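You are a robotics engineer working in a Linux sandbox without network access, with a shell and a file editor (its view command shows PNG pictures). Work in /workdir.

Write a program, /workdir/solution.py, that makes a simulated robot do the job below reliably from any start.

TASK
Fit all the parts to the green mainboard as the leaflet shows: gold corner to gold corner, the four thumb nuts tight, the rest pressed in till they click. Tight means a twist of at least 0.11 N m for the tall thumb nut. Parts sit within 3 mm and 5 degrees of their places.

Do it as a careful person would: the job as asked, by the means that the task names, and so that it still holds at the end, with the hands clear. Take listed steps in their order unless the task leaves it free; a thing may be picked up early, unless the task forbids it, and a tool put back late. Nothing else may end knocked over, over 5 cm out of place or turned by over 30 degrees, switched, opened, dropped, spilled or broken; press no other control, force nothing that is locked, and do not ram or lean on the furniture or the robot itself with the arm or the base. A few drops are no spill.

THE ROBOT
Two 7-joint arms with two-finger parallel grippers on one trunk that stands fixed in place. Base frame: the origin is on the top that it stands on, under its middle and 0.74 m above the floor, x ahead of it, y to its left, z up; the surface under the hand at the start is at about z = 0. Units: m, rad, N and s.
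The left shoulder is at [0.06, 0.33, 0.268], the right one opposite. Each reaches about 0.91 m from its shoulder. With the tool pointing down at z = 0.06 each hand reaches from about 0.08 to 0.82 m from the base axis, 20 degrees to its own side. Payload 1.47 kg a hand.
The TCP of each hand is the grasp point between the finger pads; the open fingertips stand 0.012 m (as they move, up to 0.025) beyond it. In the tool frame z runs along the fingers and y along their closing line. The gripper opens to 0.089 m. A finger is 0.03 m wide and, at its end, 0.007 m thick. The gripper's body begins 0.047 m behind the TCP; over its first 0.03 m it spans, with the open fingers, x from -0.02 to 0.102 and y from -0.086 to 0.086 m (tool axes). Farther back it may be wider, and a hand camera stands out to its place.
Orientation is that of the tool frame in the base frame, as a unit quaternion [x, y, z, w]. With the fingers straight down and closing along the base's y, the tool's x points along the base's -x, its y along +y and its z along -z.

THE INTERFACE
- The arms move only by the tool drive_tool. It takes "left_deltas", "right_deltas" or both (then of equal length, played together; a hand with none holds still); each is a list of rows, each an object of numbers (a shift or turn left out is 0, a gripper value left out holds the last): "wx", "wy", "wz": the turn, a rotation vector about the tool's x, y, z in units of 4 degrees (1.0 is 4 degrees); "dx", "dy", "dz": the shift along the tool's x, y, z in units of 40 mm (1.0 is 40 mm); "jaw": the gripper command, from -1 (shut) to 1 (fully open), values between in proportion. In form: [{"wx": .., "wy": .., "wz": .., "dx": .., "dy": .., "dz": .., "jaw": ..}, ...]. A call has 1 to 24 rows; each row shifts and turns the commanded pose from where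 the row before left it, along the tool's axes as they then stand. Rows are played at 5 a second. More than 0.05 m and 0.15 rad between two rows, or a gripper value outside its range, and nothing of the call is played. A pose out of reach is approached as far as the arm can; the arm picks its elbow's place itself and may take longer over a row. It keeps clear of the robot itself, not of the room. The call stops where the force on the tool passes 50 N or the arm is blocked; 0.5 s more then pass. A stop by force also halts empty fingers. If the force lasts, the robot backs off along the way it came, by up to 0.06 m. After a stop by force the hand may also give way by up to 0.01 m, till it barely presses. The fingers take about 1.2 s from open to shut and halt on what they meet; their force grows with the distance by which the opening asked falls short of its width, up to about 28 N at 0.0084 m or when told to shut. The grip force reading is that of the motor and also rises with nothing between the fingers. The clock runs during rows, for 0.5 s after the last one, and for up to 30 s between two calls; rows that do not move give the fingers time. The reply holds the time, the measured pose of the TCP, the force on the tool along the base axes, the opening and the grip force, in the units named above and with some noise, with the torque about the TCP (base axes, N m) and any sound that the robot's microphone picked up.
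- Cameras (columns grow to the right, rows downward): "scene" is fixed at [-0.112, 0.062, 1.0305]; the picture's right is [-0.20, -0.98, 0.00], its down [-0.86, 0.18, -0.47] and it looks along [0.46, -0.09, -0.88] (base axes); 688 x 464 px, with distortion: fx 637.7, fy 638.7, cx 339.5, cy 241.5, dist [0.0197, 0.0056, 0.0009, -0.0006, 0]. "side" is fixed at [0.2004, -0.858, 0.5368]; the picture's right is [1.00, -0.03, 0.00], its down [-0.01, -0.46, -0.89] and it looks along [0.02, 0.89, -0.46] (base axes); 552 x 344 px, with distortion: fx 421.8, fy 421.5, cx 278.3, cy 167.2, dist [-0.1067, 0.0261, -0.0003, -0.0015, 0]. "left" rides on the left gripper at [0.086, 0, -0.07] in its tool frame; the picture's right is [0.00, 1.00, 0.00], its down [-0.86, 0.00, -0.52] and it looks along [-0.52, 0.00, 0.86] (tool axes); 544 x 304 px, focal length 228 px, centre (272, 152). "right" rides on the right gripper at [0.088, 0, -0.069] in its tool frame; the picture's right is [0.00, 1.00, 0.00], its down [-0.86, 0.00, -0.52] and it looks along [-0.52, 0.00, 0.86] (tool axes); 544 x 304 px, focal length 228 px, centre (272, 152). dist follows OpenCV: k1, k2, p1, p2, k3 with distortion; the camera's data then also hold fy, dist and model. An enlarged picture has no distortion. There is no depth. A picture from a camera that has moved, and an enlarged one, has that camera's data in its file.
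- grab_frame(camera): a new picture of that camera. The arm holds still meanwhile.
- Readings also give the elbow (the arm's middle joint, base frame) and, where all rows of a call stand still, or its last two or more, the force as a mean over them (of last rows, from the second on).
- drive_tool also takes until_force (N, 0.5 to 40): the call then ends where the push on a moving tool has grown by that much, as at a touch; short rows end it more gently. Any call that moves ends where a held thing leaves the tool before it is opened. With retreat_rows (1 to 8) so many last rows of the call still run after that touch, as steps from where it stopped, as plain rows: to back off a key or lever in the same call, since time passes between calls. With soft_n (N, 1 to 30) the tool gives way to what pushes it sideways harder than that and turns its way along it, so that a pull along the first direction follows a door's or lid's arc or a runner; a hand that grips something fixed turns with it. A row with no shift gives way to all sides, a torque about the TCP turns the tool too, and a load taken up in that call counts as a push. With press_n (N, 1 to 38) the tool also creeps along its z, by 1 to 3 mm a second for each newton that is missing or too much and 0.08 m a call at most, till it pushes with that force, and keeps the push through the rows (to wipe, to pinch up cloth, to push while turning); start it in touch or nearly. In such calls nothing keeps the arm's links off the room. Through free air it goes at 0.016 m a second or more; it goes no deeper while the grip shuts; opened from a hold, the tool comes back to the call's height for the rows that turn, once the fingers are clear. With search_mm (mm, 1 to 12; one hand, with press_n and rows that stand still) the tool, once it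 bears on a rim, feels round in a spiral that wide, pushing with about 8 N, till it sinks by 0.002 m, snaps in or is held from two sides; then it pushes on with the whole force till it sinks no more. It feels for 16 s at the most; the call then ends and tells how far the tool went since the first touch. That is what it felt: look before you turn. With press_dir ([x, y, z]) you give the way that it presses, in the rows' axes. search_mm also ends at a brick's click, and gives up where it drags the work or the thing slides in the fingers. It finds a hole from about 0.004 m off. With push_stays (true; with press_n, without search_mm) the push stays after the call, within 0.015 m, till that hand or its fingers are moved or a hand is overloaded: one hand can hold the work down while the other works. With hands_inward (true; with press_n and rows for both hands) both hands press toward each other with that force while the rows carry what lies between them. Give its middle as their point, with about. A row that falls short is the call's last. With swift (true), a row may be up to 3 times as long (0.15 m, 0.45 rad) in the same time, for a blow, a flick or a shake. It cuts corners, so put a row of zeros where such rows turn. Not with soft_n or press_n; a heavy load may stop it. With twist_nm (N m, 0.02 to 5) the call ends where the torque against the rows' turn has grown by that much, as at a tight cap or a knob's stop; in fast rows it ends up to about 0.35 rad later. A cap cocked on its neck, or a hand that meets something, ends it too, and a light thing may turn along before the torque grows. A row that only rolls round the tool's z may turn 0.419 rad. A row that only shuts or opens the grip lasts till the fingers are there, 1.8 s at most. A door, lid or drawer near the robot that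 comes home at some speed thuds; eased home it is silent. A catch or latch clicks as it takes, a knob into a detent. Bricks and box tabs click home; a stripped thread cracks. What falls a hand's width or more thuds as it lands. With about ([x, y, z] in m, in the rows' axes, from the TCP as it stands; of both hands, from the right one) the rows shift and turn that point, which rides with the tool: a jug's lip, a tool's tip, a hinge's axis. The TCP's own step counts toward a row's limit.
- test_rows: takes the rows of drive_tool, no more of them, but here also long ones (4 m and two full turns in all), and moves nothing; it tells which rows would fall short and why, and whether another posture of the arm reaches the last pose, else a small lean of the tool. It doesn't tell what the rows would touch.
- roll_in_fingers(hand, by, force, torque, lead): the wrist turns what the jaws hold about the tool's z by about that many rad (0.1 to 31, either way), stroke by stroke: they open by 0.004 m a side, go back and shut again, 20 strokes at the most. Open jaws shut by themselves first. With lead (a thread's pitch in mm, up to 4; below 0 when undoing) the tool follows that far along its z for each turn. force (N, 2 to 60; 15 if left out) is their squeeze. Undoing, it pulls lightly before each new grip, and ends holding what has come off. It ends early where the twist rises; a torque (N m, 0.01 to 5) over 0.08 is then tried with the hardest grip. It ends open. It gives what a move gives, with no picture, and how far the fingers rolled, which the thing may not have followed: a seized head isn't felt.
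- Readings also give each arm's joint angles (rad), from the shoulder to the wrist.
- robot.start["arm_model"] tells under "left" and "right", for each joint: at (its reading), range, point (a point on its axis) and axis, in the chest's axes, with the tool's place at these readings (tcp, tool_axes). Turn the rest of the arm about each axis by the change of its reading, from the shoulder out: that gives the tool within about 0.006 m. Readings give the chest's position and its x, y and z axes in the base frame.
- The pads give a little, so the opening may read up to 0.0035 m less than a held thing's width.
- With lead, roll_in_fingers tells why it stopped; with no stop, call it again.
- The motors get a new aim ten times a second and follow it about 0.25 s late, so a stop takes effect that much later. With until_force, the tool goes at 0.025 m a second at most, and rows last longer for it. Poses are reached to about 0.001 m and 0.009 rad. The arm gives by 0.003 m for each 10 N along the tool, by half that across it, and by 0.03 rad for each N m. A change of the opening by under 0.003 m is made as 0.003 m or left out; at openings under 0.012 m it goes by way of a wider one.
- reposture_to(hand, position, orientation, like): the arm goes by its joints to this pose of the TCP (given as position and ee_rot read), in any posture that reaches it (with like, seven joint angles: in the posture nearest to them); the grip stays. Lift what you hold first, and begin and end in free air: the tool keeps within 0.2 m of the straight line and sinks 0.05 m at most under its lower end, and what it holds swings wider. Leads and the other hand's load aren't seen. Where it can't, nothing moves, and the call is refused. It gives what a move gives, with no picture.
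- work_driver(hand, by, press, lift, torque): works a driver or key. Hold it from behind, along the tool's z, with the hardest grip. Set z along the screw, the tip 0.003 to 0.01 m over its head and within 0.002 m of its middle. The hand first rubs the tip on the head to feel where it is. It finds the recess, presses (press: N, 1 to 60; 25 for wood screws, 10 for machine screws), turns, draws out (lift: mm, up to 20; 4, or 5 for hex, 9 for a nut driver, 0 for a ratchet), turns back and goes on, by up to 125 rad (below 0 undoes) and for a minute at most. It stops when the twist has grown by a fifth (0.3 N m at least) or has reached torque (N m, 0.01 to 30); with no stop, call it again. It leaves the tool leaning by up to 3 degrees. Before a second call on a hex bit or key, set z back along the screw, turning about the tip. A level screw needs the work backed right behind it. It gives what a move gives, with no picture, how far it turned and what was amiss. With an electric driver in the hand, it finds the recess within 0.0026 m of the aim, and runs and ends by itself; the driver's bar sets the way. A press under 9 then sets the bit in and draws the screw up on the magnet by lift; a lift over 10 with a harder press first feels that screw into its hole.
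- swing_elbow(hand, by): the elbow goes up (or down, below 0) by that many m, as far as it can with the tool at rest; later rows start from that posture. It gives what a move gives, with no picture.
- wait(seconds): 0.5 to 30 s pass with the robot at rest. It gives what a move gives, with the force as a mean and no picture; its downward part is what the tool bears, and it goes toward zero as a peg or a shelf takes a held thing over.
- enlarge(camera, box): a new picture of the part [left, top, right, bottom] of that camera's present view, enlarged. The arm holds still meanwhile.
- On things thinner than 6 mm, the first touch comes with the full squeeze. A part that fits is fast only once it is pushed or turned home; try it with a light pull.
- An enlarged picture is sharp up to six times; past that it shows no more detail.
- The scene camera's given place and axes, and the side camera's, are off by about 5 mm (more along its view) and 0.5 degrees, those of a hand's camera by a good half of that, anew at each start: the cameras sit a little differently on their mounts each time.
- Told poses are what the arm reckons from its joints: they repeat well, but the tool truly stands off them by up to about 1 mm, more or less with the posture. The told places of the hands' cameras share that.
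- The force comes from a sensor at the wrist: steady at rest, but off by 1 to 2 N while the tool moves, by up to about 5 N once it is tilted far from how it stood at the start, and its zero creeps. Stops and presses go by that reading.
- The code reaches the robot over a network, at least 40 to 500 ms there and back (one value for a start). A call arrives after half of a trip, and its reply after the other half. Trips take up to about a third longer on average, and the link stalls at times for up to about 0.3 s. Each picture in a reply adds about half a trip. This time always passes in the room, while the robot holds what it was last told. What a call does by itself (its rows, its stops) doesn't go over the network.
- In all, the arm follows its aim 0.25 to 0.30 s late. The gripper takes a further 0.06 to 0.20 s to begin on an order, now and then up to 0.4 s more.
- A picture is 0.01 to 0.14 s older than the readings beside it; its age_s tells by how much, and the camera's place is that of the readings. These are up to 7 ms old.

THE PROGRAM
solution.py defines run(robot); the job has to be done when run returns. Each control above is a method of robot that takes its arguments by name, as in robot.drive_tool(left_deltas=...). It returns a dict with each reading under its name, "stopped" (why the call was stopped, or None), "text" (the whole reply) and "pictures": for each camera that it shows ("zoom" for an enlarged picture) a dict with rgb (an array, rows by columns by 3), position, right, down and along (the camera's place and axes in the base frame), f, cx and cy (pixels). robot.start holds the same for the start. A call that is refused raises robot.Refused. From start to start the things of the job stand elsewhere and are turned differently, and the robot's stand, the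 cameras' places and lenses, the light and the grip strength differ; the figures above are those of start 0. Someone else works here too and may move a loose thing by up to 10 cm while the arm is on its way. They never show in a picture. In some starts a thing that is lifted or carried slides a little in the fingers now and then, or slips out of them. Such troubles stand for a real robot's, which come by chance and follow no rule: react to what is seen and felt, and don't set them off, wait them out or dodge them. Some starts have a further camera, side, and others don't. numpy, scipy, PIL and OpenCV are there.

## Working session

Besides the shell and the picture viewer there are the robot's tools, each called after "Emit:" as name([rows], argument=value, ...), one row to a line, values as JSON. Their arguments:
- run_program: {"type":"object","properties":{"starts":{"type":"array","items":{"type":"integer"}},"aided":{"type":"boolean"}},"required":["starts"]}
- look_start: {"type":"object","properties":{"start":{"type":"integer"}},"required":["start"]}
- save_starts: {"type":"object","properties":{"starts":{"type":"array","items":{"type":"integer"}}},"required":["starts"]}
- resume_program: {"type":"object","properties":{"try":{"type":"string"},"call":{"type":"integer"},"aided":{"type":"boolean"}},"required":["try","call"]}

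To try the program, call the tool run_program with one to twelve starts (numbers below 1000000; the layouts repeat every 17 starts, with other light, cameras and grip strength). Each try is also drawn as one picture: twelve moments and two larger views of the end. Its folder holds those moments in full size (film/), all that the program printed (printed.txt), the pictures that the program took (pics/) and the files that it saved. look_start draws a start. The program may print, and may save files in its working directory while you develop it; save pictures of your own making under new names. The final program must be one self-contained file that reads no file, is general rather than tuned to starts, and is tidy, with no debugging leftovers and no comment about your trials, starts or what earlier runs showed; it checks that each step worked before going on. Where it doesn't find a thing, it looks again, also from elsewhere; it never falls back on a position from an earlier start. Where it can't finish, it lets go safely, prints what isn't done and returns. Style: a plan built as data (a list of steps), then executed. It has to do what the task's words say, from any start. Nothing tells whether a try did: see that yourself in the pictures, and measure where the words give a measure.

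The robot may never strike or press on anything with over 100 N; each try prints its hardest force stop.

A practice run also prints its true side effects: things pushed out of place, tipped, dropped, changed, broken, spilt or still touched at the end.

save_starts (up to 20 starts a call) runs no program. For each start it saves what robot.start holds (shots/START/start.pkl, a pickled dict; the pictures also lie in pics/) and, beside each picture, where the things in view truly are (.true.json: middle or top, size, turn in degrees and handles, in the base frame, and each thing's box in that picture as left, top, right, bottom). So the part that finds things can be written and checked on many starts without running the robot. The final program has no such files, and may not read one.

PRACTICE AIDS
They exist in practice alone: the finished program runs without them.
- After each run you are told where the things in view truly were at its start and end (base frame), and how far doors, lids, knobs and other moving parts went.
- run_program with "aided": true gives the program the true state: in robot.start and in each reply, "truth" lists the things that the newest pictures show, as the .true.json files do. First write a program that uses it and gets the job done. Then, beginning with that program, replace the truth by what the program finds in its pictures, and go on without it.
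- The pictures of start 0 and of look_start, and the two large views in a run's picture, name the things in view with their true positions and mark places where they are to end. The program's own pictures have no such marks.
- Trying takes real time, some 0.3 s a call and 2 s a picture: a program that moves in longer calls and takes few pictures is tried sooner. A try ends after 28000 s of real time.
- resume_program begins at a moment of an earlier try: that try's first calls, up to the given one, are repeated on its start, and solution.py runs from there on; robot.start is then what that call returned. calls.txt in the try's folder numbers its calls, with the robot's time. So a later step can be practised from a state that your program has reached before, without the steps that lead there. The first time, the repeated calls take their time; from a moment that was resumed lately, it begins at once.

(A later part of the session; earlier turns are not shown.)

```bash
cd /workdir; cat src/40_models.py
```

```text
# ---------------------------------------------------------------------------
# The things. In the board's frame x runs to the right, y away from the reader
# of its print and z up from the bench. A part's origin is the middle of its foot.
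# ---------------------------------------------------------------------------

PCB_TOP = 28.0
CORNERS = [(i, j) for i in (-1, 1) for j in (-1, 1)]
CPU_AT = np.array([31.0, -40.0])
STUDS = [CPU_AT + (34 * i, 29 * j) for i, j in CORNERS]
MEMORY_SLOTS = [(x, -38.0) for x in (-33, -57, -81, -105)]


def socket(x, y, wide, deep, top, colour, wall=1.3):
    return frame(x, y, wide, deep, wall, PCB_TOP, top, colour)


def cpu_guides():
    x, y = CPU_AT
    return [block(x + i * a, y + j * b, wide, deep, PCB_TOP, 35.1,
                  "gold" if i == j == -1 else "black") for i, j in CORNERS
            for a, b, wide, deep in ((17.25, 21.5, 10.7, 2.2), (21.5, 17.25, 2.2, 10.7))]


def fins(count, wide, deep, thickness, z0, z1, colour):
    ends = (wide - thickness) / 2
    return [block(x, 0, thickness, deep, z0, z1, colour) for x in np.linspace(-ends, ends, count)]


BOARD = Shape(
    [box(-120.5, 123.5, -110, 110, 26.4, PCB_TOP, "green"),
     block(*CPU_AT, 31, 31, PCB_TOP, 32.2, "gold"), rod(9.5, 58, 20, PCB_TOP, 32.6, "metal"),
     box(83, 109, 92.8, 102, PCB_TOP, 38.4, "black"),
     box(103.4, 124.5, -74, -40, PCB_TOP, 41.5, "blue")]
    + [box(103.4, 124.5, y0, y1, PCB_TOP, top, "metal")
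       for y0, y1, top in ((-17.2, 2, 55), (-38.3, -22.3, 44.5), (-96, -80, 55))]
    + socket(-100, 94, 15.2, 7.9, 35.7, "white") + socket(-100, 56, 21.5, 8.3, 35.7, "orange")
    + socket(5, 94, 17.2, 9.7, 38.7, "yellow") + socket(51, 97, 18.4, 9.3, 35.7, "purple")
    + socket(75, 64, 40.7, 7.9, 36.4, "black") + socket(37, 27, 90.7, 8, 36.5, "blue")
    + socket(-51, 66, 44.3, 34.3, 33.3, "black") + socket(31, -98, 62.2, 16.5, 33.3, "black")
    + [block(*at, 7.6, 139.8, PCB_TOP, 34.9, "black") for at in MEMORY_SLOTS] + cpu_guides()
    + [rod(*at, d, z0, z1, "metal") for at in STUDS
       for d, z0, z1 in ((8, PCB_TOP, 39.75), (5, 39.75, 53.35))]
    + [block(85.1, y, 8.3, 8.3, PCB_TOP, 34.8, "black") for y in range(-78, 0, 12)]
    + [rod(95.9, y, 6, PCB_TOP, 35.6, "metal") for y in range(-78, 0, 12)], step=4)

# The mat that carries the board, with its tray and the parts' holders.
MAT = Shape([box(-316, 324, -125, 125, 0, 10)])
TRAY = Shape([box(-127, 130, -119, 119, 10, 26)])
PEDESTAL = Shape([block(-289.9, -79.7, 22, 22, 10, 22)])
HOLDERS = Shape(
    PEDESTAL.solids + [block(1.5 + 135 * i, 108 * j, 7, 36, 10, 24) for i, j in CORNERS]
    + [block(1.5 + 119 * i, 123.5 * j, 26, 5, 10, 24) for i, j in CORNERS]
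    + [block(x, y, wide, deep, 10, top) for x, y, wide, deep, top in (
        (172.3, 85.4, 29, 16, 18.6), (217.3, 85.4, 26, 17, 18.8), (260.4, 85.4, 24.5, 17.2, 21.6),
        (302.1, 85.4, 23, 15.8, 18.3), (-243.4, 50, 104, 21, 19), (-233.4, 95.9, 54, 21, 19),
        (196, -24.7, 49, 9, 17), (196, -84.1, 49, 9, 17))]
    + [block(-163 - 28 * k, -48, 12.5, 140, 10, 17.7) for k in range(4)]
    + [rod(x, y, 4.6, 10, 19.7) for x in (263.6, 307.6) for y in (-34.4, -84.4)])

# The room that the things beside the mat take up: a box of rags, a glove and another job.
NEIGHBOURS = Shape(
    [box(342, 540, 3, 272, 0, 97), box(365, 515, 30, 245, 0, 140), box(-500, -338, -90, 70, 0, 45),
     box(540, 1200, 20, 350, 0, 400), box(520, 1200, -300, 20, 0, 130)])

WALLS = Shape([box(-900, -630, -1000, 700, 0, 1200), box(-900, 1500, 425, 700, 0, 1200)])

LEAFLET = Shape([box(-210, 210, 0, 3, 0, 297, "white")], step=12)
LEAFLET_LEAN = turn(X, -29)

# The room that is kept clear of as long as the leaflet, the parts or the bench are not yet seen.
LEAFLET_ROOM = Shape([box(-320, 330, y, 420, 0, top) for y, top in ((135, 90), (185, 180), (235, 270))])
PARTS_ROOM = Shape([box(-400, 400, -200, 200, 0, 60)])
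UNSEEN = Shape([box(x, 1000, y, 1000, 0, top) for x, y, top in (
    (140, -900, 150), (460, -900, 300), (690, -900, 1200), (-900, 580, 1200))])


@dataclass(eq=False)
class Kind:
    """A kind of part.

    Each grip is a solid and the axis along which the jaws span it. Each rest is a direction
    of the part that can point up as it lies. Mouth is the height at which it meets its socket.
    Symmetry is the number of ways round that it fits, or 0 for any. Guises is the number of
    ways round that look alike but for its last solid, a coloured mark. Least is the merit that
    a close look at it must reach; it is higher for those that other things resemble. Twins are
    poses, from its own, in which it looks much the same.
    """
    name: str
    colour: str
    solids: list
    grips: list
    rests: list
    mouth: float
    symmetry: int = 2
    bulk: list = None
    mass: float = 0.02
    guises: int = 1
    least: float = 0.25
    twins: tuple = ()

    @cached_property
    def shape(self):
        """As the cameras see it."""
        size = Shape(self.solids).radius
        return Shape(self.solids, float(np.clip(size / 16, 1.2, 3.5)), bool(self.twins))

    @cached_property
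    def body(self):
        """As the fingers meet it."""
        return Shape(self.bulk or self.solids)

    @cached_property
    def blade(self):
        """The way along its plug, of length 0 for a square plug and 1 for a thin one."""
        extent = Shape(self.solids[:1]).extent[:2]
        return np.eye(3)[extent.argmax()] * (1 - extent.min() / extent.max())

    @property
    def pitch(self):
        """The size of the cells in which to search for it."""
        return 1.2 if self.shape.radius < 35 else 2.0

    @lru_cache(None)
    def stances(self, leaning):
        """Poses in which it can rest on the level 0 over the origin, or also lean there."""
        lean = min(25, 800 / self.shape.radius)
        leans = [np.eye(3)] + [rotation(axis, lean) for axis in (X, -X, Y, -Y) if leaning]
        poses = []
        for up, R in itertools.product(unit(self.rests), leans):
            T = pose(R @ Rotation.align_vectors([Z], [up])[0].as_matrix()) @ shift(*-self.shape.centre)
            T[2, 3] -= apply(T, self.body.wire)[:, 2].min()
            ways = self.symmetry if abs(up[2]) > 0.99 else 1
            poses += [turn(Z, yaw) @ T for yaw in range(0, 360 // (ways or 4), 10 if ways else 45)]
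        return np.array(poses)


def module(name, colour, plug, wide, deep, height, mouth):
    case = block(0, 0, wide, deep, plug[2], height, colour)
    pins = block(0, 0, *plug[:2], 0, plug[2], "black")
    middle = 0.41 * plug[2] + 0.59 * height
    label = block(0, 0, 15.2, deep + 0.1, middle - 4.5, middle + 4.5)
    grips = [(case, 1), (case, 0), (block(0, 0, *plug[:2], 0, height), 2)]
    return Kind(name, colour, [pins, case, label], grips, [Z, Y, X], mouth, bulk=[pins, case],
                least=0.36)


def heat_sink(name, colour, count, wide, deep, height, mass):
    whole = block(0, 0, wide, deep, 0, height, colour)
    return Kind(name, colour, [block(0, 0, wide, deep, 0, 5.5, colour)]
                + fins(count, wide, deep, 1.6, 5.5, height, colour),
                [(whole, 1), (whole, 0), (whole, 2)], [Z, Y, -Z] + [X] * (wide < 50), 33.3,
                bulk=[whole], mass=mass, least=0.38,
                twins=[shift(z=height + base) @ turn(X, 180) for base in (0, 5.5)])


PROCESSOR = Kind(
    "processor", "metal",
    [block(0, 0, 38, 38, 0, 1.5, "green"), block(0, 0, 32.4, 32.4, 1.5, 5, "metal"),
     box(-15.9, -10.9, -15.9, -10.9, 4.9, 5.06, "gold")],
    [(block(0, 0, 38, 38, 0, 5), axis) for axis in (0, 1)], [Z], 35.1, symmetry=1,
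    bulk=[block(0, 0, 38, 38, 0, 5)], guises=4)
BLUE_SINK = heat_sink("blue heat sink", "blue", 11, 40, 30, 19, 0.03)
NARROW_SINK = heat_sink("narrow heat sink", "metal", 16, 58, 12, 22, 0.03)
COPPER_SINK = Kind(
    "copper heat sink", "copper",
    [block(0, 0, 84, 76, 4, 7, "copper"), block(0, 0, 32, 32, 0, 4, "copper")]
    + fins(15, 50, 75, 1.2, 7, 29, "copper")
    + [rod(34 * i, 29 * j, 6.2, 6.95, 7.05) for i, j in CORNERS],
    [(block(0, 0, 50, 75, 7, 29), 0), (block(0, 0, 50, 75, 7, 29), 1)], [Z, -Z, Y], 49.4, mass=0.36,
    bulk=[block(0, 0, 84, 76, 4, 7), block(0, 0, 32, 32, 0, 4), block(0, 0, 50, 75, 7, 29)])
NUT = Kind(
    "thumb nut", "metal",
    [rod(0, 0, 10.6, 0, 2, "metal"), rod(0, 0, 9.1, 2, 27.5, "metal"),
     rod(0, 0, 19.6, 27.5, 42, "metal")],
    [(rod(0, 0, 20, 28, 42), 0), (rod(0, 0, 11, 0, 28), 0), (block(0, 0, 8, 8, 0, 42), 2)],
    [X + 0.16 * Z, Z, -Z], 53.35, symmetry=0, mass=0.03, least=0.35,
    bulk=[rod(0, 0, 20, 28, 42), rod(0, 0, 11, 0, 28)])
MEMORY = Kind(
    "memory stick", "red",
    [block(0, 0, 1.4, 133, 0, 31), block(0, 0, 6.6, 128.5, 6.8, 31.7, "red"),
     box(-3.35, 3.35, -51.5, 7.6, 12.3, 25), box(-3.36, 3.36, 38.3, 58.3, 19.2, 31.76, "white")],
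    [(block(0, 0, 6.8, 128, 7, 28.5), 0), (block(0, 0, 1.4, 128, 0, 32), 2)], [Z, X, -X], 34.9,
    symmetry=1, guises=2, bulk=[block(0, 0, 1.4, 133, 0, 31), block(0, 0, 6.8, 128.5, 6.8, 32)])
SECURITY = module("security module", "purple", (13, 4, 7), 18.7, 9.6, 31, 35.7)
KEY = module("licence key", "yellow", (12, 4.5, 10.5), 18, 9, 46, 38.7)
BOOT = module("boot module", "orange", (16, 3, 7), 25.8, 9, 39, 35.7)
BEEPER = Kind(
    "beeper", "white",
    [block(0, 0, 10, 2.1, 0, 7, "black"), rod(0, 0, 15.9, 7, 21.8, "white"),
     rod(0, 0, 2.7, 21.75, 21.85)],
    [(rod(0, 0, 16, 7, 22), 0), (block(0, 0, 10, 1.9, 0, 22), 2)], [Z, X, Y, X + Y, X - Y, -Z], 35.7,
    least=0.45)
BEEPER_PLUG = Shape(BEEPER.solids[:1], step=0.8)
GRAPHICS = Kind(
    "graphics card", "blue",
    [block(0, 0, 84.5, 1.6, 0, 7.5, "gold"), box(-61, 86.5, -0.8, 0.8, 7.5, 61.4, "black"),
     box(-58, 58.8, -6.5, 6.5, 9, 61.4, "black"), box(-45, 48.3, -7.5, 7.5, 53.7, 61.9, "blue"),
     box(72, 86.5, -2.5, 7.3, 15, 30.6, "metal"), box(72, 86.5, -2.5, 7.3, 37, 53.7, "metal"),
     box(86.5, 87.5, -3, 14.8, 7.5, 69.6, "metal"), box(87.5, 96.5, -3, 14.8, 68.6, 69.6, "metal")],
    [(box(-45, 48, -7.5, 7.5, 40, 62), 1), (box(-42, 42, -0.8, 0.8, 0, 62), 2)], [Z, Y, -Y], 36.5,
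    symmetry=1, mass=0.15)
NETWORK = Kind(
    "network card", "green",
    [block(0, 0, 34.6, 1.6, 0, 7.5), box(-34, 48, -0.8, 0.8, 7.5, 51.4, "green"),
     box(-23.9, 8, -4.9, 4.9, 15.9, 49.2, "metal"), box(48, 49, -2.9, 15, 7.5, 59.5, "metal"),
     box(49, 58, -2.9, 15, 58.5, 59.5, "metal")]
    + [box(12, 22.8, -3.6, 3.6, z, z + 13, "black") for z in (16.5, 34)]
    + [box(27, 48, -5, 5, z, z + 16, "metal") for z in (13.8, 32.6)],
    [(box(-24, 8, -5, 5, 16, 49), 1), (box(-17, 17, -0.8, 0.8, 0, 51.4), 2),
     (box(-34, -18, -0.8, 0.8, 7.5, 51.4), 2)], [Z, Y, -Y], 36.4, symmetry=1, mass=0.04)


# The kinds that are easiest to tell come first, so that they are not taken for the others.
KINDS = [COPPER_SINK, GRAPHICS, MEMORY, NETWORK, BLUE_SINK, KEY, BOOT, SECURITY, PROCESSOR, BEEPER,
         NARROW_SINK, NUT]


@dataclass(frozen=True)
class Step:
    """Fit one part of this kind at this seat on the board, as this picture of the leaflet shows.

    It is only laid in, pushed till it clicks, laid in and then pressed, or screwed down.
    """
    picture: int
    kind: Kind
    seat: tuple
    fastening: str


PLAN = [
    Step(2, PROCESSOR, (*CPU_AT, 31.2), "press"),
    Step(3, BLUE_SINK, (-51, 66, 29.3), "click"),
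    Step(3, NARROW_SINK, (31, -98, 29.3), "click"),
    Step(4, COPPER_SINK, (*CPU_AT, 36.3), "lay"),
    *[Step(5, NUT, (*STUDS[k], 43.6), "screw") for k in (0, 3, 1, 2)],
    *[Step(6, MEMORY, (*at, 29.2), "click") for at in MEMORY_SLOTS],
    Step(7, SECURITY, (51, 97, 29.1), "click"),
    Step(7, KEY, (5, 94, 29.1), "click"),
    Step(7, BEEPER, (-99.7, 94, 29.8), "click"),
    Step(7, BOOT, (-100, 56, 29.1), "click"),
    Step(8, GRAPHICS, (37, 27, 29.6), "click"),
    Step(8, NETWORK, (75, 64, 30), "click"),
]
```

```bash
cd /workdir; cat src/50_hands.py src/60_looking.py
```

```text
# ---------------------------------------------------------------------------
# What is known of the bench, and moving the hands over it
# ---------------------------------------------------------------------------

CLEARANCE = 14.0
FLOOR = 40.0
STANDOFF = 55.0
NO_TOOL = np.zeros((0, 4))
WAITING_PLACES = ((340, 420, 380, 20, 0), (190, 600, 400, 65, 0), (40, 640, 400, 95, 0),
                  (330, 400, 600, 15, 45))
WAITING_POSTURE = {"left": (-0.2, -0.6, -0.1, 2.1, 0, 1.6, 0), "right": (-0.5, -0.6, 0.1, 2.1, 0, 1.6, 0)}
JOINT_WEIGHTS = np.array([1.0, 1.0, 0.7, 0.7, 0.35, 0.35, 0.2])


class Setback(Exception):
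    """Something did not go as planned, and the step has to be taken up afresh."""


@dataclass(eq=False)
class Part:
    """A part on the bench or in a hand.

    It has a step while it is at that step's socket; it is astray if it would not go home there.
    Misses and moves count how often it could not be taken, and how often it was put down.
    """
    kind: Kind
    pose: np.ndarray
    step: Step = None
    fast: bool = False
    astray: bool = False
    misses: int = 0
    moves: int = 0

    @property
    def centre(self):
        return apply(self.pose, self.kind.shape.centre)


class Bench:
    """The robot's last readings, and the things that have been seen on the bench."""

    def __init__(self, robot):
        self.robot, self.reply = robot, robot.start
        self.cameras = robot.start["pictures"]
        self.board = None
        self.camera_error = np.eye(4)
        self.fixtures = [(TRUNK, np.eye(4))]
        self.parts, self.mirages, self.traces = [], [], []
        self.hands = [Hand(self, side) for side in SIDES]
        self.rng = np.random.default_rng(0)

    def call(self, control, **arguments):
        CALLS[0] += 1  # DEV
        try:
            reply = getattr(self.robot, control)(**arguments)
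        except self.robot.Refused as refusal:
            raise Setback(f"the robot refused {control}: {refusal}") from None
        self.reply = {**self.reply, **reply}
        for hand in self.hands:
            if hand.held:
                hand.held.pose = hand.pose @ hand.hold
        self.listen([line for line in reply["text"].splitlines() if line.startswith("heard")])
        return reply

    def listen(self, sounds):
        """A click tells that the part at the fingers has gone home, a pop that it has come out."""
        tips = np.array([apply(hand.pose, tip(hand.width) * Z) for hand in self.hands])
        for sound in re.findall("snap|click|pop", " ".join(sounds))[-1:]:
            parts = [p for p in self.parts if sound == "pop" or p.step and not p.fast]
            if parts:
                part = min(parts, key=lambda p: p.kind.body.distance(apply(inverse(p.pose), tips)).min())
                if part.step is None or part.step.fastening in ("click", "press"):
                    part.fast = sound != "pop"

    def furnish(self, board, leaflet):
        self.board = board
        self.fixtures = [(TRUNK, np.eye(4)), leaflet] + [
            (shape, board) for shape in (BOARD, TRAY, MAT, HOLDERS, NEIGHBOURS, WALLS)]

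    def things(self, but=()):
        return self.fixtures + [(p.kind.body, p.pose) for p in self.parts if p not in but]

    def obstacles(self, but=()):
        return self.things(but) + [(KEEP_OUT, np.eye(4))]

    def loose(self, kind=None):
        return [p for p in self.parts if p.step is None and kind in (None, p.kind)]

    def placed(self, step):
        """The part that is at this step's socket, or None."""
        return next((p for p in self.parts if p.step is step), None)

    def missing(self, kind):
        return sum(s.kind is kind for s in PLAN) - sum(p.kind is kind for p in self.parts)

    def lose(self, part, mirage=False):
        """Forget the part, but for the place at which to look for it first, or not to see it again."""
        self.parts.remove(part)
        self.traces.append(apply(inverse(self.board), part.centre)[:2])
        self.mirages += [(part.kind, part.centre)] * mirage

    def level(self, point):
        """The height on which a thing would lie at this point."""
        x, y, _ = apply(inverse(self.board), point)
        return max((z for shape, z in ((MAT, 12), (TRAY, PCB_TOP), (PEDESTAL, 22))
                    if shape.distance(np.array([x, y, 10])) <= 0), default=0)


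def moved_balls(T, shape):
    return np.c_[apply(T, shape.balls[:, :3]), shape.balls[:, 3]]


def apart(centres, radii, other_centres, other_radii):
    """For each set of spheres, its least distance from the other spheres."""
    squares = (dot(centres, centres)[..., None] + dot(other_centres, other_centres)[..., None, :]
               - 2 * centres @ other_centres.swapaxes(-1, -2))
    return (np.sqrt(np.abs(squares)) - radii[:, None] - other_radii).min((-1, -2))


class Hand:
    """One arm with its gripper and camera.

    Its aim is the pose that it was last told; its trail are the postures that it came by.
    """

    def __init__(self, bench, side):
        self.bench, self.side = bench, side
        self.bias = np.zeros(3)
        self.camera_error = np.eye(4)
        self.held, self.hold, self.span, self.setbacks = None, None, 0.0, 0
        self.aim, self.trail, self.refused = self.pose, [], []

    def reading(self, name):
        return np.array(self.bench.reply[f"{self.side}_{name}"], float)

    @property
    def other(self):
        return self.bench.hands[1 - SIDES.index(self.side)]

    @property
    def pose(self):
        return pose(Rotation.from_quat(self.reading("ee_rot")).as_matrix(),
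                    1000 * self.reading("position") + self.bias)

    @property
    def joints(self):
        return self.reading("joint angles")

    @property
    def width(self):
        return 1000 * float(self.reading("grip_width"))

    @property
    def tool_balls(self):
        """Spheres round the gripper and what it holds, in the tool's frame."""
        rows = gripper(self.width).balls
        return np.vstack([rows, moved_balls(self.hold, self.held.kind.body)]) if self.held else rows

    @property
    def shoulder(self):
        """The spheres round that part of the arm which is in the way even as it waits."""
        return tuple(column[:3] for column in self.balls(WAITING_POSTURE[self.side], NO_TOOL))

    def balls(self, joints, tool=None):
        """Centres and radii of spheres round the arm and its tool."""
        tool = self.tool_balls if tool is None else tool
        frames = link_poses(self.side, joints)
        links = frames[..., BALL_LINKS, :3, :]
        centres = (links[..., :3] @ BALL_CENTRES[self.side][..., None])[..., 0] + links[..., 3]
        ends = tool[:, :3] @ frames[..., 6, :3, :3].swapaxes(-1, -2) + frames[..., 6, None, :3, 3]
        return np.concatenate([centres, ends], -2), np.r_[BALL_RADII, tool[:, 3]]

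    def balls_at(self, *postures):
        """The spheres for all of these postures together."""
        return tuple(np.concatenate(column) for column in zip(*map(self.balls, postures)))

    def screens(self):
        """The shapes with which the arm and its gripper can stand in a camera's way."""
        links = Shape([rod(x, y, 1.7 * r, z - 0.8 * r, z + 0.8 * r)
                       for (x, y, z), r in zip(*self.balls(self.joints, NO_TOOL))])
        return [(links, np.eye(4)), (gripper(self.width), self.pose)]

    def clearance(self, joints, tool=None, partner=None, floor=0.0):
        """How much room each posture leaves; partner is the other arm's spheres."""
        centres, radii = self.balls(joints, tool)
        points, size = centres[:, FOREARM], radii[FOREARM]
        room = np.minimum(nearness(points, self.bench.obstacles([self.held]), size + 2 * CLEARANCE),
                          points[..., 2] - floor)
        return np.minimum.reduce([
            (room - size).min(1), apart(centres, radii, *(partner or self.other.balls(self.other.joints))),
            apart(centres[:, WRIST], radii[WRIST], centres[:, UPPER_ARM], radii[UPPER_ARM])])

    def posture(self, T, near=None, tool=None, partner=None, room=CLEARANCE / 2):
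        """The best free posture that puts the tool at T, and its cost; None if there is none."""
        start, pull = (self.joints, 0.04) if near is None else (near, 6.0)

        def rated(*last):
            q = postures(self.side, shift(*-self.bias) @ T, *last)
            return q, (strain(q) + pull * (((q - start) * JOINT_WEIGHTS) ** 2).sum(1)
                       + sum(3.0 * (np.abs(q - goal).max(1) < 0.3) for goal in self.refused))

        q, cost = rated()
        if near is not None and len(q):
            finer, costs = rated(q[cost.argmin(), 6] + np.arange(-12, 13) * 0.005)
            q, cost = np.vstack([q, finer[costs.argmin()]]), np.r_[cost, costs.min()]
        best = np.argsort(cost)[:30:2] if near is None else np.argsort(cost)[:4]
        if not len(best):
            return None
        free = self.clearance(q[best], tool, partner)
        cost = np.where(free > room, cost[best] + np.maximum(1.5 * CLEARANCE - free, 0) / 20, np.inf)
        return (q[best[cost.argmin()]], cost.min()) if cost.min() < 8 else None

    def gate(self, T, joints, way, tool=None, partner=None):
        """The nearest pose from T along the way at which the tool is in free air, and its posture."""
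        for reach in range(0, 101, 20):
            P = shift(*reach * way) @ T
            found = self.posture(P, joints, tool, partner, room=5)
            if found:
                return P, found[0]
        return None

    def waypoints(self, start, goal, partner):
        """Postures by which a route might lead, the likeliest first."""
        yield from (q for q in self.trail if np.abs(q - start).max() > 0.1)
        for q in (start, goal):
            T = shift(*self.bias) @ link_poses(self.side, q)[6]
            for way in (Z, -T[:3, 2], unit(Z - X), unit(Z + 2 * X)):
                found = [q]
                for far in (40, 100, 170, 240):
                    found = found and self.posture(shift(*far * way) @ T, found[0], partner=partner)
                    yield from found[:1] if found else ()
            for share in (0.4, 1.0):
                yield np.r_[q[:4] + share * (WAITING_POSTURE[self.side][:4] - q[:4]), q[4:]]
        rng = self.bench.rng
        blends = start + np.clip(rng.uniform(-0.3, 1.3, (120, 1)), 0, 1) * (goal - start)
        yield from np.clip(blends + rng.normal(0, 0.35, (120, 7)) - 0.2 * np.eye(7)[1],
                           JOINT_LOW + 0.15, JOINT_HIGH - 0.15)

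    def route(self, goal, effort=250, partner=None):
        """Postures that lead clear of everything from the present one to the goal, or None."""
        start = self.joints
        ends = link_poses(self.side, np.array([start, goal]))[:, 6]
        lowest = min((centres[:, 2] - radii).min() for centres, radii in map(self.balls, (start, goal)))
        floor = np.clip(lowest - CLEARANCE, 0, FLOOR)
        room = partial(self.clearance, partner=partner, floor=floor)
        slack = room(np.array([start, goal])) - 1

        def passable(a, b):
            way = np.linspace(a, b, 4 + int(45 * np.abs((b - a) * JOINT_WEIGHTS).sum()))
            tool = link_poses(self.side, way)[:, 6]
            gone = np.linalg.norm(tool[:, None, :3, 3] - ends[:, :3, 3], axis=-1)
            needed = np.minimum(CLEARANCE, (slack + 0.12 * gone).min(1))
            return (room(way) > needed).all()

        if slack[1] < 0:
            return None
        if passable(start, goal):
            return [goal]
        if not effort:
            return None
        nodes = np.vstack([start, goal, *self.waypoints(start, goal, partner)])
        nodes = np.vstack([nodes[:2], nodes[2:][room(nodes[2:]) > CLEARANCE][:60]])
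        lengths = np.linalg.norm((nodes[:, None] - nodes) * JOINT_WEIGHTS, axis=-1) + 0.3
        lengths[0, 1] = lengths[1, 0] = 0
        checked = set()
        for _ in range(effort):
            before = dijkstra(lengths, indices=1, return_predecessors=True)[1]
            path = [0]
            while before[path[-1]] >= 0:
                path.append(before[path[-1]])
            if len(path) == 1:
                break
            for edge in zip(path, path[1:]):
                if edge not in checked and not passable(*nodes[list(edge)]):
                    lengths[edge] = lengths[edge[::-1]] = 0
                    break
                checked.add(edge)
            else:
                return list(nodes[path[1:]])
        return None

    def swing(self, goal, T=None, halvings=2):
        """Go straight by the joints, in stretches that keep the tool near its line."""
        way = np.linspace(self.joints, goal, 15)
        tool = link_poses(self.side, way)[:, 6]
        p = tool[:, :3, 3]
        told = tool[-1] if T is None else shift(*-self.bias) @ T
        reply = None
        if (length(p - np.linspace(p[0], p[-1], 15)).max() < 110 and np.abs(goal - way[0])[:6].max() < 1.7
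                and p[:, 2].min() > min(p[0, 2], p[-1, 2]) - 25):
            try:
                reply = self.bench.call(
                    "reposture_to", hand=self.side, position=(told[:3, 3] / 1000).tolist(),
                    orientation=Rotation.from_matrix(told[:3, :3]).as_quat().tolist(), like=goal.tolist())
            except Setback:
                say('REFUSED', self.side, halvings, way[0].round(3).tolist(), goal.round(3).tolist(), 'other', self.other.joints.round(3).tolist())  # DEV
                halvings -= 1
                if halvings < 0:
                    self.refused.append(goal)
                    raise
        if reply is None:
            self.swing(way[7], None, halvings)
            return self.swing(goal, T, halvings)
        self.settle(reply, shift(*self.bias) @ told)
        if np.abs(self.joints - goal).max() > 0.15: say('OFF GOAL', (self.joints - goal).round(2))  # DEV
        if reply["stopped"]:
            raise Setback(f"the {self.side} arm was stopped: {reply['stopped']}")
        if length(self.balls(self.joints)[0] - self.balls(goal)[0]).max() > 90:
            self.refused.append(goal)
            raise Setback(f"the {self.side} arm has taken another posture than planned")

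    def travel(self, T, route):
        """Go through free air along the route, which ends at the pose T."""
        self.trail = [self.joints, *route, *self.trail][:8]
        for q in route[:-1]:
            self.swing(q)
        self.swing(route[-1], T)

    def settle(self, reply, aim):
        """Note where a move has left the hand, and whether it still has its load."""
        stopped = reply["stopped"] or ""
        self.aim = self.pose if stopped and "row's line" not in stopped else aim
        log(self, reply, aim)  # DEV
        if self.held and ("left the tool" in stopped or self.width < 0.5 * self.span):
            part, self.held = self.held, None
            if part.step is None:
                self.bench.lose(part)
            raise Setback(f"the {part.kind.name} slipped out of the fingers")

    def slide(self, T, step=12.0, rest=2, **options):
        """Move the tool along a straight line to T."""
        twist = rotvec(self.aim[:3, :3].T @ T[:3, :3])
        way = T[:3, 3] - self.aim[:3, 3]
        count = max(min(np.linalg.norm(way) / step, 24 - rest), np.linalg.norm(twist) / 0.05, 1)
        count = min(int(np.ceil(count)), 24 - rest)
        rows, R = [], self.aim[:3, :3]
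        for _ in range(count):
            values = np.r_[R.T @ way / 40, np.degrees(twist) / 4] / count
            rows.append(dict(zip(("dx", "dy", "dz", "wx", "wy", "wz"), values.tolist())))
            R = R @ Rotation.from_rotvec(twist / count).as_matrix()
        reply = self.bench.call("drive_tool", **{f"{self.side}_deltas": rows + [{}] * rest}, **options)
        if reply["stopped"]:
            gone = unit(way) * (unit(way) @ (self.pose - self.aim)[:3, 3])
            T = self.pose if length(twist) > 0.03 else shift(*gone) @ self.aim
        self.settle(reply, T)

    def set_opening(self, width):
        jaw = float(np.clip(2 * width / FULL_OPENING - 1, -1, 1))
        self.settle(self.bench.call("drive_tool", **{f"{self.side}_deltas": [{"jaw": jaw}]}), self.aim)

    def enter(self, T, joints, way):
        """Travel to the nearest free pose along the way from T; an idle other arm makes room."""
        other = self.other
        gate = self.gate(T, joints, way, partner=None if other.held else other.shoulder)
        for place in (0, 1, 3) if gate else ():
            if not other.held:
                with suppress(Setback):
                    other.stand_by(self.balls_at(joints, gate[1]), place)
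            route = self.clearance(joints[None], NO_TOOL)[0] > 0 and self.route(gate[1])
            if route:
                return self.travel(gate[0], route)
        self.refused.append(joints)
        raise Setback(f"no room for the {self.side} hand to come near")

    def advance(self, T, **options):
        """Slide to T, ready to stop at a touch; tell whether the tool got there."""
        if distance(self.aim, T) > 0.1 or angle_between(self.aim, T) > 0.1:
            self.slide(T, **{"step": 4.0, "until_force": 7.0, **options})
        return distance(self.pose, T) < 3

    def adjust(self, T, **options):
        """Advance to where a new look at a held part calls for; a great turn needs a new plan."""
        if angle_between(self.aim, T) > 10:
            raise Setback("the part has turned in the fingers")
        return self.advance(T, **options)

    def withdraw(self, least, way=None):
        """Back off along the way or the fingers, at least so far, into free air."""
        way = -self.pose[:3, 2] if way is None else way
        T = shift(*least * way) @ self.aim
        self.slide((self.gate(T, self.joints, way) or (T,))[0], step=8.0, rest=0)

    def let_go(self, opening):
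        self.held = None
        self.set_opening(opening)
        self.withdraw(STANDOFF)

    def stand_by(self, partner=None, first=0, insist=True):
        """Take the arm out of the way, to its own side; if need be, an idle other arm goes first."""
        s = 1 if self.side == "left" else -1
        for x, y, z, yaw, pitch in WAITING_PLACES[first:]:
            T = shift(x, s * y, z) @ turn(Z, s * yaw) @ turn(Y, -pitch) @ turn(X, 180)
            found = self.posture(T, partner=partner, room=CLEARANCE)
            if found and np.abs(self.joints - found[0]).max() < 0.15:
                return
            route = found and self.route(found[0])
            if route:
                return self.travel(T, route)
        if insist and not self.other.held:
            self.other.stand_by(insist=False)
            return self.stand_by(partner, first, False)
        raise Setback(f"no free way for the {self.side} arm to a place where it can wait")
# ---------------------------------------------------------------------------
# Taking pictures
# ---------------------------------------------------------------------------

def camera_view(picture, error=np.eye(4), bias=(0, 0, 0)):
    R = Rotation.from_matrix(np.stack([picture[k] for k in ("right", "down", "along")], 1))
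    T = pose(R.as_matrix(), 1000 * np.array(picture["position"]) + bias)
    return View(picture["rgb"], T @ error, picture["f"], picture["cx"], picture["cy"])


def photograph(bench, hand, point=None, size=None):
    """An enlarged picture that is size high at the point, by a hand's camera or from above."""
    name = hand.side if hand else "scene"
    error, bias = (hand.camera_error, hand.bias) if hand else (bench.camera_error, np.zeros(3))
    whole = camera_view(bench.cameras[name], error)
    if hand:
        whole.T = hand.pose @ LENS @ error
    corner, extent = np.zeros(2), whole.size.astype(float)
    if point is not None:
        extent *= np.clip(size * whole.scale(point) / extent[1], 1 / 6, 1)
        corner = np.clip(whole.project(point) - extent / 2, 0, whole.size - extent)
    bounds = np.floor(10 * np.r_[corner, corner + extent]) / 10
    reply = bench.call("enlarge", camera=name, box=bounds.tolist())
    view = camera_view(reply["pictures"]["zoom"], error, bias)
    for h in bench.hands:
        view.screens += [(fingers(h.width), h.pose)] if h is hand else h.screens()
    dump(view, hand)  # DEV
    return view


def find_view(hand, target, size, earlier=(), slant=25, but=(), reach=175.0, partner=None):
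    """Move the hand's camera to where it sees the target points best.

    The line of sight is to lean by about slant degrees and to differ from the earlier views'.
    """
    bench, point = hand.bench, target.mean(0)
    things = bench.things(but) + hand.other.screens()
    tool = np.vstack([gripper(FULL_OPENING).balls, fingers(0).balls])

    def viewing(azimuth, lean, stretch):
        far = max(reach, 1.6 * size) * stretch
        off_axis = 34 - np.degrees(np.arctan(size / 2 / far))
        sight = rotation(Y, -off_axis) @ Z
        R = rotation(Z, azimuth) @ rotation(Y, lean - off_axis) @ rotation(X, 180)
        T = pose(R, point - R @ (LENS[:3, 3] + far * sight))
        overlap = max([R @ sight @ unit(point - E[:3, 3]) for E in earlier], default=0)
        cost = abs(lean - slant) / 25 + max(55 - np.degrees(np.arccos(overlap)), 0) / 9 + stretch
        yield cost
        found = hand.posture(T, tool=tool, partner=partner, room=CLEARANCE)
        if found:
            eye = apply(T, LENS[:3, 3])
            cost += found[1] + 7 * hidden(target + 2 * unit(eye - target), eye, things).mean()
            for effort, extra in ((0, 0.0), (40, 1.0)):
                yield cost + extra
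                route = hand.route(found[0], effort)
                if route:
                    yield SimpleNamespace(cost=cost + extra, T=T, route=route)

    best = choose((viewing(azimuth + bench.rng.uniform(-5, 5), lean, stretch)
                   for azimuth in range(0, 360, 30) for lean in (12, 25, 40, 55, 70)
                   for stretch in (1, 1.45)), 25)
    if best is None:
        raise Setback(f"the {hand.side} camera cannot get a view")
    say('VIEW', hand.side, f'{best.cost:.1f}', len(best.route))  # DEV
    hand.travel(best.T, best.route)


def look(hand, target, size, earlier=(), slant=25, but=()):
    find_view(hand, target, size, [view.T for view in earlier], slant, but)
    return photograph(hand.bench, hand, target.mean(0), size)
```

```bash
cd /workdir; cat src/62_survey.py src/64_finding.py
```

```text
# ---------------------------------------------------------------------------
# Finding the board, and squaring the cameras up with it
# ---------------------------------------------------------------------------

def board_from_above(view):
    """The pose of the board in a picture of the whole bench, or None."""
    chart = Chart(view, (330, 0, PCB_TOP), 520, 3.0)
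    _, T = chart.search(BOARD, [shift(330) @ turn(Z, a) for a in range(0, 360, 4)], detail=200)[0]
    T = fit(BOARD, T, [view], (10, 10, 0.01, 0.01, 0.01, 3), (4, 3, 2, 1.5), most=600)
    edges, colours, seen = judge(BOARD, T, [view])
    return T if edges > 0.4 and colours > 0.35 and seen > 0.8 else None


def leaflet_from_above(view, board):
    """The pose of the leaflet that stands behind the board, or None."""
    chart = Chart(view, apply(board, (0, 260, 120)), 330, 3.0).cover([(MAT, board)])
    stances = [board @ shift(0, 190) @ turn(Z, a) @ LEAFLET_LEAN for a in range(-20, 21, 2)]
    fits = []
    for _, T in chart.search(LEAFLET, stances, 2, detail=160)[:12]:
        foot = view.cast(T[:3, 3], 0)
        fits.append(fit(LEAFLET, pose(T[:3, :3], foot), [view], (10, 10, 0.1, 0.7, 0.1, 3),
                        (4, 3, 2, 1.5), pivot=pose(board[:3, :3], foot)))
    best = max(fits, key=lambda T: judge(LEAFLET, T, [view])[0])
    return best if judge(LEAFLET, best, [view])[0] > 0.5 else None


def looked_at(view, z):
    return view.cast(view.eye + view.T[:3, :3] @ np.r_[(view.size / 2 - view.c) / view.f, 1], z)


def board_in(view, guess, near):
    """The pose of the board as one picture has it; near tells that the guess is close."""
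    point = looked_at(view, PCB_TOP)
    if not near:
        guess = Chart(view, point, 130, 1.5).search(BOARD, [guess], detail=500)[0][1]
    return fit(BOARD, guess, [view], (4, 4, 6, 0.6, 0.6, 0.6),
               (3, 2, 1.2, 0.8, 0.5, 0.3)[2 * near:], pivot=pose(None, point), most=900)


def square_up(shots, board):
    """From each hand's pictures of the board: its camera's error, its bias, and the board's pose."""
    def unpack(x):
        return ([(step_pose(v[:6]), v[6:]) for v in x[:18].reshape(2, 9)],
                board @ step_pose([x[18], x[19], 0, 0, 0, x[20]]))

    def correction(x, k, view):
        error, bias = unpack(x)[0][k]
        return shift(*bias) @ view.T @ error @ inverse(view.T)

    def misses(x):
        rows = [x[:18] / np.tile([3, 3, 3, 0.008, 0.008, 0.008, 0.6, 0.6, 0.45], 2)]
        for (k, view), T, point in zip(views, seen, points):
            D = correction(x, k, view) @ T @ inverse(unpack(x)[1])
            rows.append(np.r_[(apply(D, point) - point) / 0.3, rotvec(D[:3, :3]) / 0.002])
        return np.concatenate(rows)

    views = [(k, view) for k, own in enumerate(shots) for view in own]
    points = [looked_at(view, PCB_TOP) for _, view in views]
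    x = np.zeros(21)
    for near in (False, True, True):
        seen = [board_in(view, inverse(correction(x, k, view)) @ unpack(x)[1], near) for k, view in views]
        x = least_squares(misses, x, loss="soft_l1", x_scale="jac").x
    say('CAL', np.sqrt((misses(x)[18:].reshape(-1,6)**2).mean(0))*[.3,.3,.3,.115,.115,.115], x[6:9], x[15:18], x[:3], x[9:12])  # DEV
    if np.median(np.abs(misses(x))) > 1.5:
        raise Setback("the hand cameras' pictures of the board do not agree")
    return unpack(x)


def get_bearings(bench):
    """Find the board and what stands round it, and square all the cameras up with the board."""
    for hand in bench.hands:
        hand.slide(shift(z=max(400 - hand.pose[2, 3], 0)) @ hand.aim, step=30, rest=0)
    bench.fixtures = [(TRUNK, np.eye(4)), (UNSEEN, np.eye(4))]
    for place in range(len(WAITING_PLACES)):
        for hand in bench.hands:
            hand.stand_by(first=place)
        above = photograph(bench, None)
        board = board_from_above(above)
        leaflet = None if board is None else leaflet_from_above(above, board)
        if leaflet is not None:
            break
    if board is None:
        raise Setback("the mainboard is not to be seen")
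    behind = (LEAFLET_ROOM, board) if leaflet is None else (LEAFLET, leaflet)
    bench.furnish(board, behind)
    bench.fixtures.append((PARTS_ROOM, board))
    shots = [[], []]
    for hand, views in zip(bench.hands, shots):
        for size, slant, x, y in ((250, 15, 0, 0), (130, 40, 30, -20), (130, 25, 0, 50),
                                  (130, 40, 30, -20), (130, 25, 0, 0)):
            views.append(look(hand, apply(board, [(x, y, 65)]), size, views, slant))
        hand.stand_by()
    errors, true_board = square_up(shots, board)
    for hand, (error, bias) in zip(bench.hands, errors):
        hand.camera_error, hand.bias = hand.camera_error @ error, hand.bias + bias
        hand.aim = shift(*bias) @ hand.aim
    closer = photograph(bench, None, apply(board, (0, 0, PCB_TOP)), 260)
    amend = true_board @ inverse(
        fit(BOARD, board, [above, closer], (5, 5, 10, 0.6, 0.6, 0.6), (2, 1.2, 0.8, 0.5), most=900))
    bench.camera_error = bench.camera_error @ inverse(above.T) @ amend @ above.T
    above.T = amend @ above.T
    leaflet = leaflet_from_above(above, true_board)
    bench.furnish(true_board, behind if leaflet is None else (LEAFLET, leaflet))
# ---------------------------------------------------------------------------
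# Finding the parts
# ---------------------------------------------------------------------------

NEAR_SPOTS = [(x, y) for x in (-300, -100, 100, 300) for y in (-120, 100)]
FAR_SPOTS = [(x, y) for x in (-500, -300, -100, 100, 300, 500) for y in (-300, -120, 100, 300)
             if (x, y) not in NEAR_SPOTS]
SURE, FAIR, PLAUSIBLE = 0.38, 0.31, 0.25


def best_sighting(bench, kind, charts):
    """The merit and the pose of the likeliest part of this kind on the charts."""
    shape, others = kind.shape, bench.things()
    places = [(score, T, chart.view) for chart in charts if chart.pitch == kind.pitch
              and (chart.layer(kind.colour) > 0).sum() * chart.pitch ** 2 > 0.04 * shape.radius ** 2
              for score, T in chart.search(shape, shift(*chart.centre[:2], 10) @ kind.stances(False), 3)]
    tried, best = [], (0.0, None)
    for _, T, view in sorted(places, key=lambda place: -place[0]):
        centre = apply(T, shape.centre)
        if len(tried) == 28:
            break
        if (sum(np.linalg.norm(centre - p) < 12 for p in tried) >= 4
                or any(k is kind and np.linalg.norm((centre - p)[:2]) < 12 for k, p in bench.mirages)):
            continue
        tried.append(centre)
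        T = shift(*view.cast(centre, centre[2] - 10 + bench.level(centre)) - centre) @ T
        T = fit(shape, T, [view], (3, 3, 1, 12, 12, 6), (2.5, 1.5, 1.0, 0.6), most=120)
        if not impossible(bench, kind, T, bench.parts):
            best = max(best, (merit(shape, T, [view], others), T), key=lambda item: item[0])
    return best


def clash(kind, T, part):
    """Whether a part of this kind at T would take the room of the known part."""
    points = apply(inverse(part.pose) @ T, kind.body.balls[:, :3])
    return (part.kind.body.distance(points) < 2).mean() > 0.3


def impossible(bench, kind, T, parts):
    """Whether a part of this kind at T would be in the bench, the board, a holder or one of the parts."""
    local = inverse(bench.board) @ T
    wire, inside = apply(local, kind.body.wire), apply(local, kind.body.balls[:, :3])
    return (wire[:, 2].min() < -5 or TRAY.distance(wire).min() < -2.5
            or (BOARD.distance(inside) < 0).mean() > 0.3
            or HOLDERS.distance(apply(local, kind.body.centre)) < 1
            or any(clash(kind, T, part) for part in parts))


def scan(bench, views, least, on_board=False):
    """Add those of the missing parts that the pictures show at least so clearly."""
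    bare = (MAT, HOLDERS, BOARD, TRAY) if on_board else (MAT, HOLDERS)
    known = [thing for thing in bench.things() if thing[0] not in bare]
    kinds = [kind for kind in KINDS if bench.missing(kind) > 0]
    charts = [Chart(view, looked_at(view, 20), 170, pitch).cover(known)
              for pitch in {kind.pitch for kind in kinds} for view in views]
    for kind in kinds:
        if kind in (NARROW_SINK, NUT):
            charts = [chart.cover([(HOLDERS, bench.board)]) for chart in charts]
        while bench.missing(kind) > 0:
            score, T = best_sighting(bench, kind, charts)
            say('SIGHT', kind.name, f'{score:.2f}', '' if T is None else bf(T))  # DEV
            if score < least:
                break
            bench.parts.append(Part(kind, T))
            charts = [chart.cover([(kind.body, T)]) for chart in charts]


def survey(bench, spots=NEAR_SPOTS):
    """Look from above: forget the parts that have gone, and add those that are missing."""
    for hand in bench.hands:
        hand.stand_by()
    views = [photograph(bench, None, apply(bench.board, (*at, 10)), 300) for at in spots]
    for part in bench.loose():
        shape, others = part.kind.shape, bench.things([part])
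        view = max(views, key=lambda v: judge(shape, part.pose, [v], others)[2])
        T = fit(shape, part.pose, [view], (2, 2, 1, 3, 3, 3), others=others)
        if judge(shape, T, [view], others)[2] > 0.6 and merit(shape, T, [view], others) < PLAUSIBLE:
            bench.parts.remove(part)
    scan(bench, views, SURE)
    return views


def sweep(bench, spots, done, on_board=False, views=None):
    """Look over these spots with the hands' cameras, till done says that it is enough."""
    for at in spots:
        if done():
            break
        point = apply(bench.board, (*at, 20))
        hand = nearer_hand(bench, point)
        with suppress(Setback):
            hand.other.stand_by()
            view = look(hand, point + 50 * np.array([X, Y, -X, -Y]), 200, slant=12)
            scan(bench, [view], SURE, on_board)
            if views is not None:
                views.append(view)


def nearer_hand(bench, point):
    return bench.hands[int(point[1] < 0)]


def search(bench, done):
    """Look for missing parts, ever wider and closer, till done says that it is enough."""
    traces, bench.traces = bench.traces, []
    sweep(bench, traces, done, on_board=True)
    if done():
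        return
    views = survey(bench)

    def hidden_share(at):
        points = apply(bench.board, [(at[0] + x, at[1] + y, 10) for x in range(-90, 91, 30) for y in range(-60, 61, 30)])
        return 1 - np.any([view.shows(points, [(TRUNK, np.eye(4))]) for view in views], 0).mean()

    spots = sorted(((x, y) for x in (300, 150, 0, -150, -300) for y in (-160, -20, 120)),
                   key=lambda at: -hidden_share(at))
    for stage in (lambda: sweep(bench, [at for at in spots if hidden_share(at) > 0.1], done, views=views),
                  lambda: scan(bench, views, FAIR), lambda: scan(bench, views, SURE, True),
                  lambda: sweep(bench, spots, done, on_board=True), lambda: scan(bench, views, PLAUSIBLE),
                  lambda: survey(bench, FAR_SPOTS), lambda: sweep(bench, FAR_SPOTS, done),
                  bench.mirages.clear):
        if not done():
            stage()


def meeting_point(views, points):
    """Where the two lines of sight through the points come closest, and by how much they miss."""
    a, b = (unit(point - view.eye) for view, point in zip(views, points))
    between, cosine = views[1].eye - views[0].eye, a @ b
    near = views[0].eye + a * (between @ (a - cosine * b)) / (1 - cosine ** 2)
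    far = views[1].eye + b * (between @ (cosine * a - b)) / (1 - cosine ** 2)
    return (near + far) / 2, np.linalg.norm(near - far)


def guesses(bench, part, views):
    """Poses near the part's own that two pictures suggest, the best first."""
    kind, centre = part.kind, part.centre
    charts = [Chart(view, centre, kind.shape.radius + 30, 0.85 * kind.pitch) for view in views[:2]]
    found = []
    for T in kind.stances(True):
        T = shift(*centre - apply(T, kind.shape.centre)) @ T
        for (first, A), (second, B) in itertools.product(*(
                chart.places(kind.shape, T, 1 + (kind in (NUT, MEMORY)), 60) for chart in charts)):
            point, miss = meeting_point(views[:2], [apply(P, kind.shape.centre) for P in (A, B)])
            score = first + second - 0.025 * miss - 0.004 * np.linalg.norm(point - centre)
            found.append((score, shift(*point - centre) @ T))
    return [T for _, T in sorted(found, key=lambda item: -item[0])]


def polish(shape, T, views, others, rng, spread=(2.2, 2.2, 2.2, 4, 4, 4), patience=14, pivot=None):
    """Jolt a fitted pose out of false rests, such as one fin further on; its merit and pose."""
    best, left = (merit(shape, T, views, others), T), patience
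    pivot = T @ shift(*shape.centre) if pivot is None else pivot
    reaches = (2.5, 1.5, 0.8, 0.5)[max(spread[:3]) < 4:]
    while left:
        v = 1.5 * rng.normal(size=6) * spread * np.repeat([1, np.pi / 180], 3) * (rng.random(6) < 0.45)
        T = fit(shape, pivot @ step_pose(v) @ inverse(pivot) @ best[1], views, spread, reaches, others, pivot, 120)
        back = apply(T, shape.wire[::9]) - apply(best[1], shape.wire[::9])
        score = merit(shape, T, views, others) if np.abs(back).max() > 0.5 else 0
        left = patience if score > best[0] + 0.01 else left - 1
        best = max(best, (score, T), key=lambda item: item[0])
    return best


def marked_way(kind, T, views, others):
    """Of the poses that look like T, the one that has the kind's coloured mark where it is seen."""
    if kind.guises == 1:
        return T
    mark = Shape(kind.solids[-1:])

    def agreement(P):
        points = [apply(P, mark.patches(apply(inverse(P), view.eye), 40)[0]) for view in views]
        seen = np.concatenate([view.looks(p, mark.colour[0])[view.shows(p, others)]
                               for view, p in zip(views, points)])
        return (seen.sum() + 1) / (len(seen) + 3)

    return max((T @ turn(Z, 360 * k / kind.guises) for k in range(kind.guises)), key=agreement)


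def pinpoint(bench, part, views, settled=(), enough=1.0):
    """Set the part's pose as the pictures have it, and tell how well they bear it out.

    It cannot be where a settled part is. A first fit that is good enough ends the search.
    A holder hides the beeper's plug, but keeps it square with the board.
    """
    kind, others = part.kind, bench.things([part])

    def rated(T):
        barred = impossible(bench, kind, T, settled)
        moved = length(apply(T, kind.shape.centre) - part.centre)
        return 0.0 if barred else merit(kind.shape, T, views, others) * min(1.0, 1.1 - moved / 100), T

    def tried(T):
        return rated(fit(kind.shape, T, views, (3, 3, 3, 10, 10, 10), (2.5, 2, 1.3, 0.8, 0.5), others, most=120))

    results = [tried(part.pose)]
    if results[0][0] < enough:
        starts = []
        for T in guesses(bench, part, views)[:150]:
            if len(starts) < 14 and not any(clash(kind, T, p) for p in settled) and all(
                    angle_between(T, S) > 14 or distance(T, S) > 8 for S in starts):
                starts.append(T)
        results = sorted(results + [tried(T) for T in starts], key=lambda result: -result[0])
    rivals = [T for score, T in results if score >= 0.85 * results[0][0]]
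    rivals = rivals[:1] + [T for T in rivals if T[:3, 2] @ rivals[0][:3, 2] < 0.9][:2]
    results += [rated(polish(kind.shape, T, views, others, bench.rng)[1]) for T in rivals]
    best = max(results, key=lambda result: result[0])[1]
    results += [rated(polish(kind.shape, tried(best @ twin)[1], views, others, bench.rng)[1])
                for twin in kind.twins]
    score, T = max(results, key=lambda result: result[0])
    say('PIN', kind.name, np.array([r[0] for r in results[:6]]), f'-> {score:.2f}', bf(T))  # DEV
    if score > kind.least:
        local = inverse(bench.board) @ T
        if kind is BEEPER and local[2, 2] > 0.9 and HOLDERS.distance(local[:3, 3]) < 2:
            T = T @ turn(Z, -np.degrees(np.arctan2(local[1, 0], local[0, 0])))
        part.pose = fit(kind.shape, marked_way(kind, T, views, others), views, (1, 1, 1, 4, 4, 4),
                        (0.6, 0.4, 0.35), others, most=400)
    return score


def examine(hand, part):
    """Take a close look at a loose part and at those next to it.

    The more often the fingers have missed it, the clearer it has to be seen.
    """
    bench, views = hand.bench, []
    size, least = 2 * part.kind.shape.radius + 70, part.kind.least + 0.08 * part.misses
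    for slant in (20, 35, 45, 30):
        target = apply(part.pose, shuffled(part.kind.body.wire)[:30])
        views.insert(0, look(hand, target, size, views, slant, [part]))
        score = len(views) > 1 and pinpoint(bench, part, views, enough=0.62 + (len(views) == 2))
        if len(views) > 2 and not least - 0.08 < score < least + 0.13:
            break
    if score <= least:
        bench.lose(part, mirage=True)
        raise Setback(f"the {part.kind.name} is not where it was seen")
    settled = [part]
    for other in bench.loose():
        if other is not part and gap(other.kind.body, other.pose, [(part.kind.body, part.pose)], 35) < 35:
            if judge(other.kind.shape, other.pose, views, bench.things([other]))[2] > 0.4:
                if pinpoint(bench, other, views, settled, enough=0.5) > other.kind.least:
                    settled.append(other)
```

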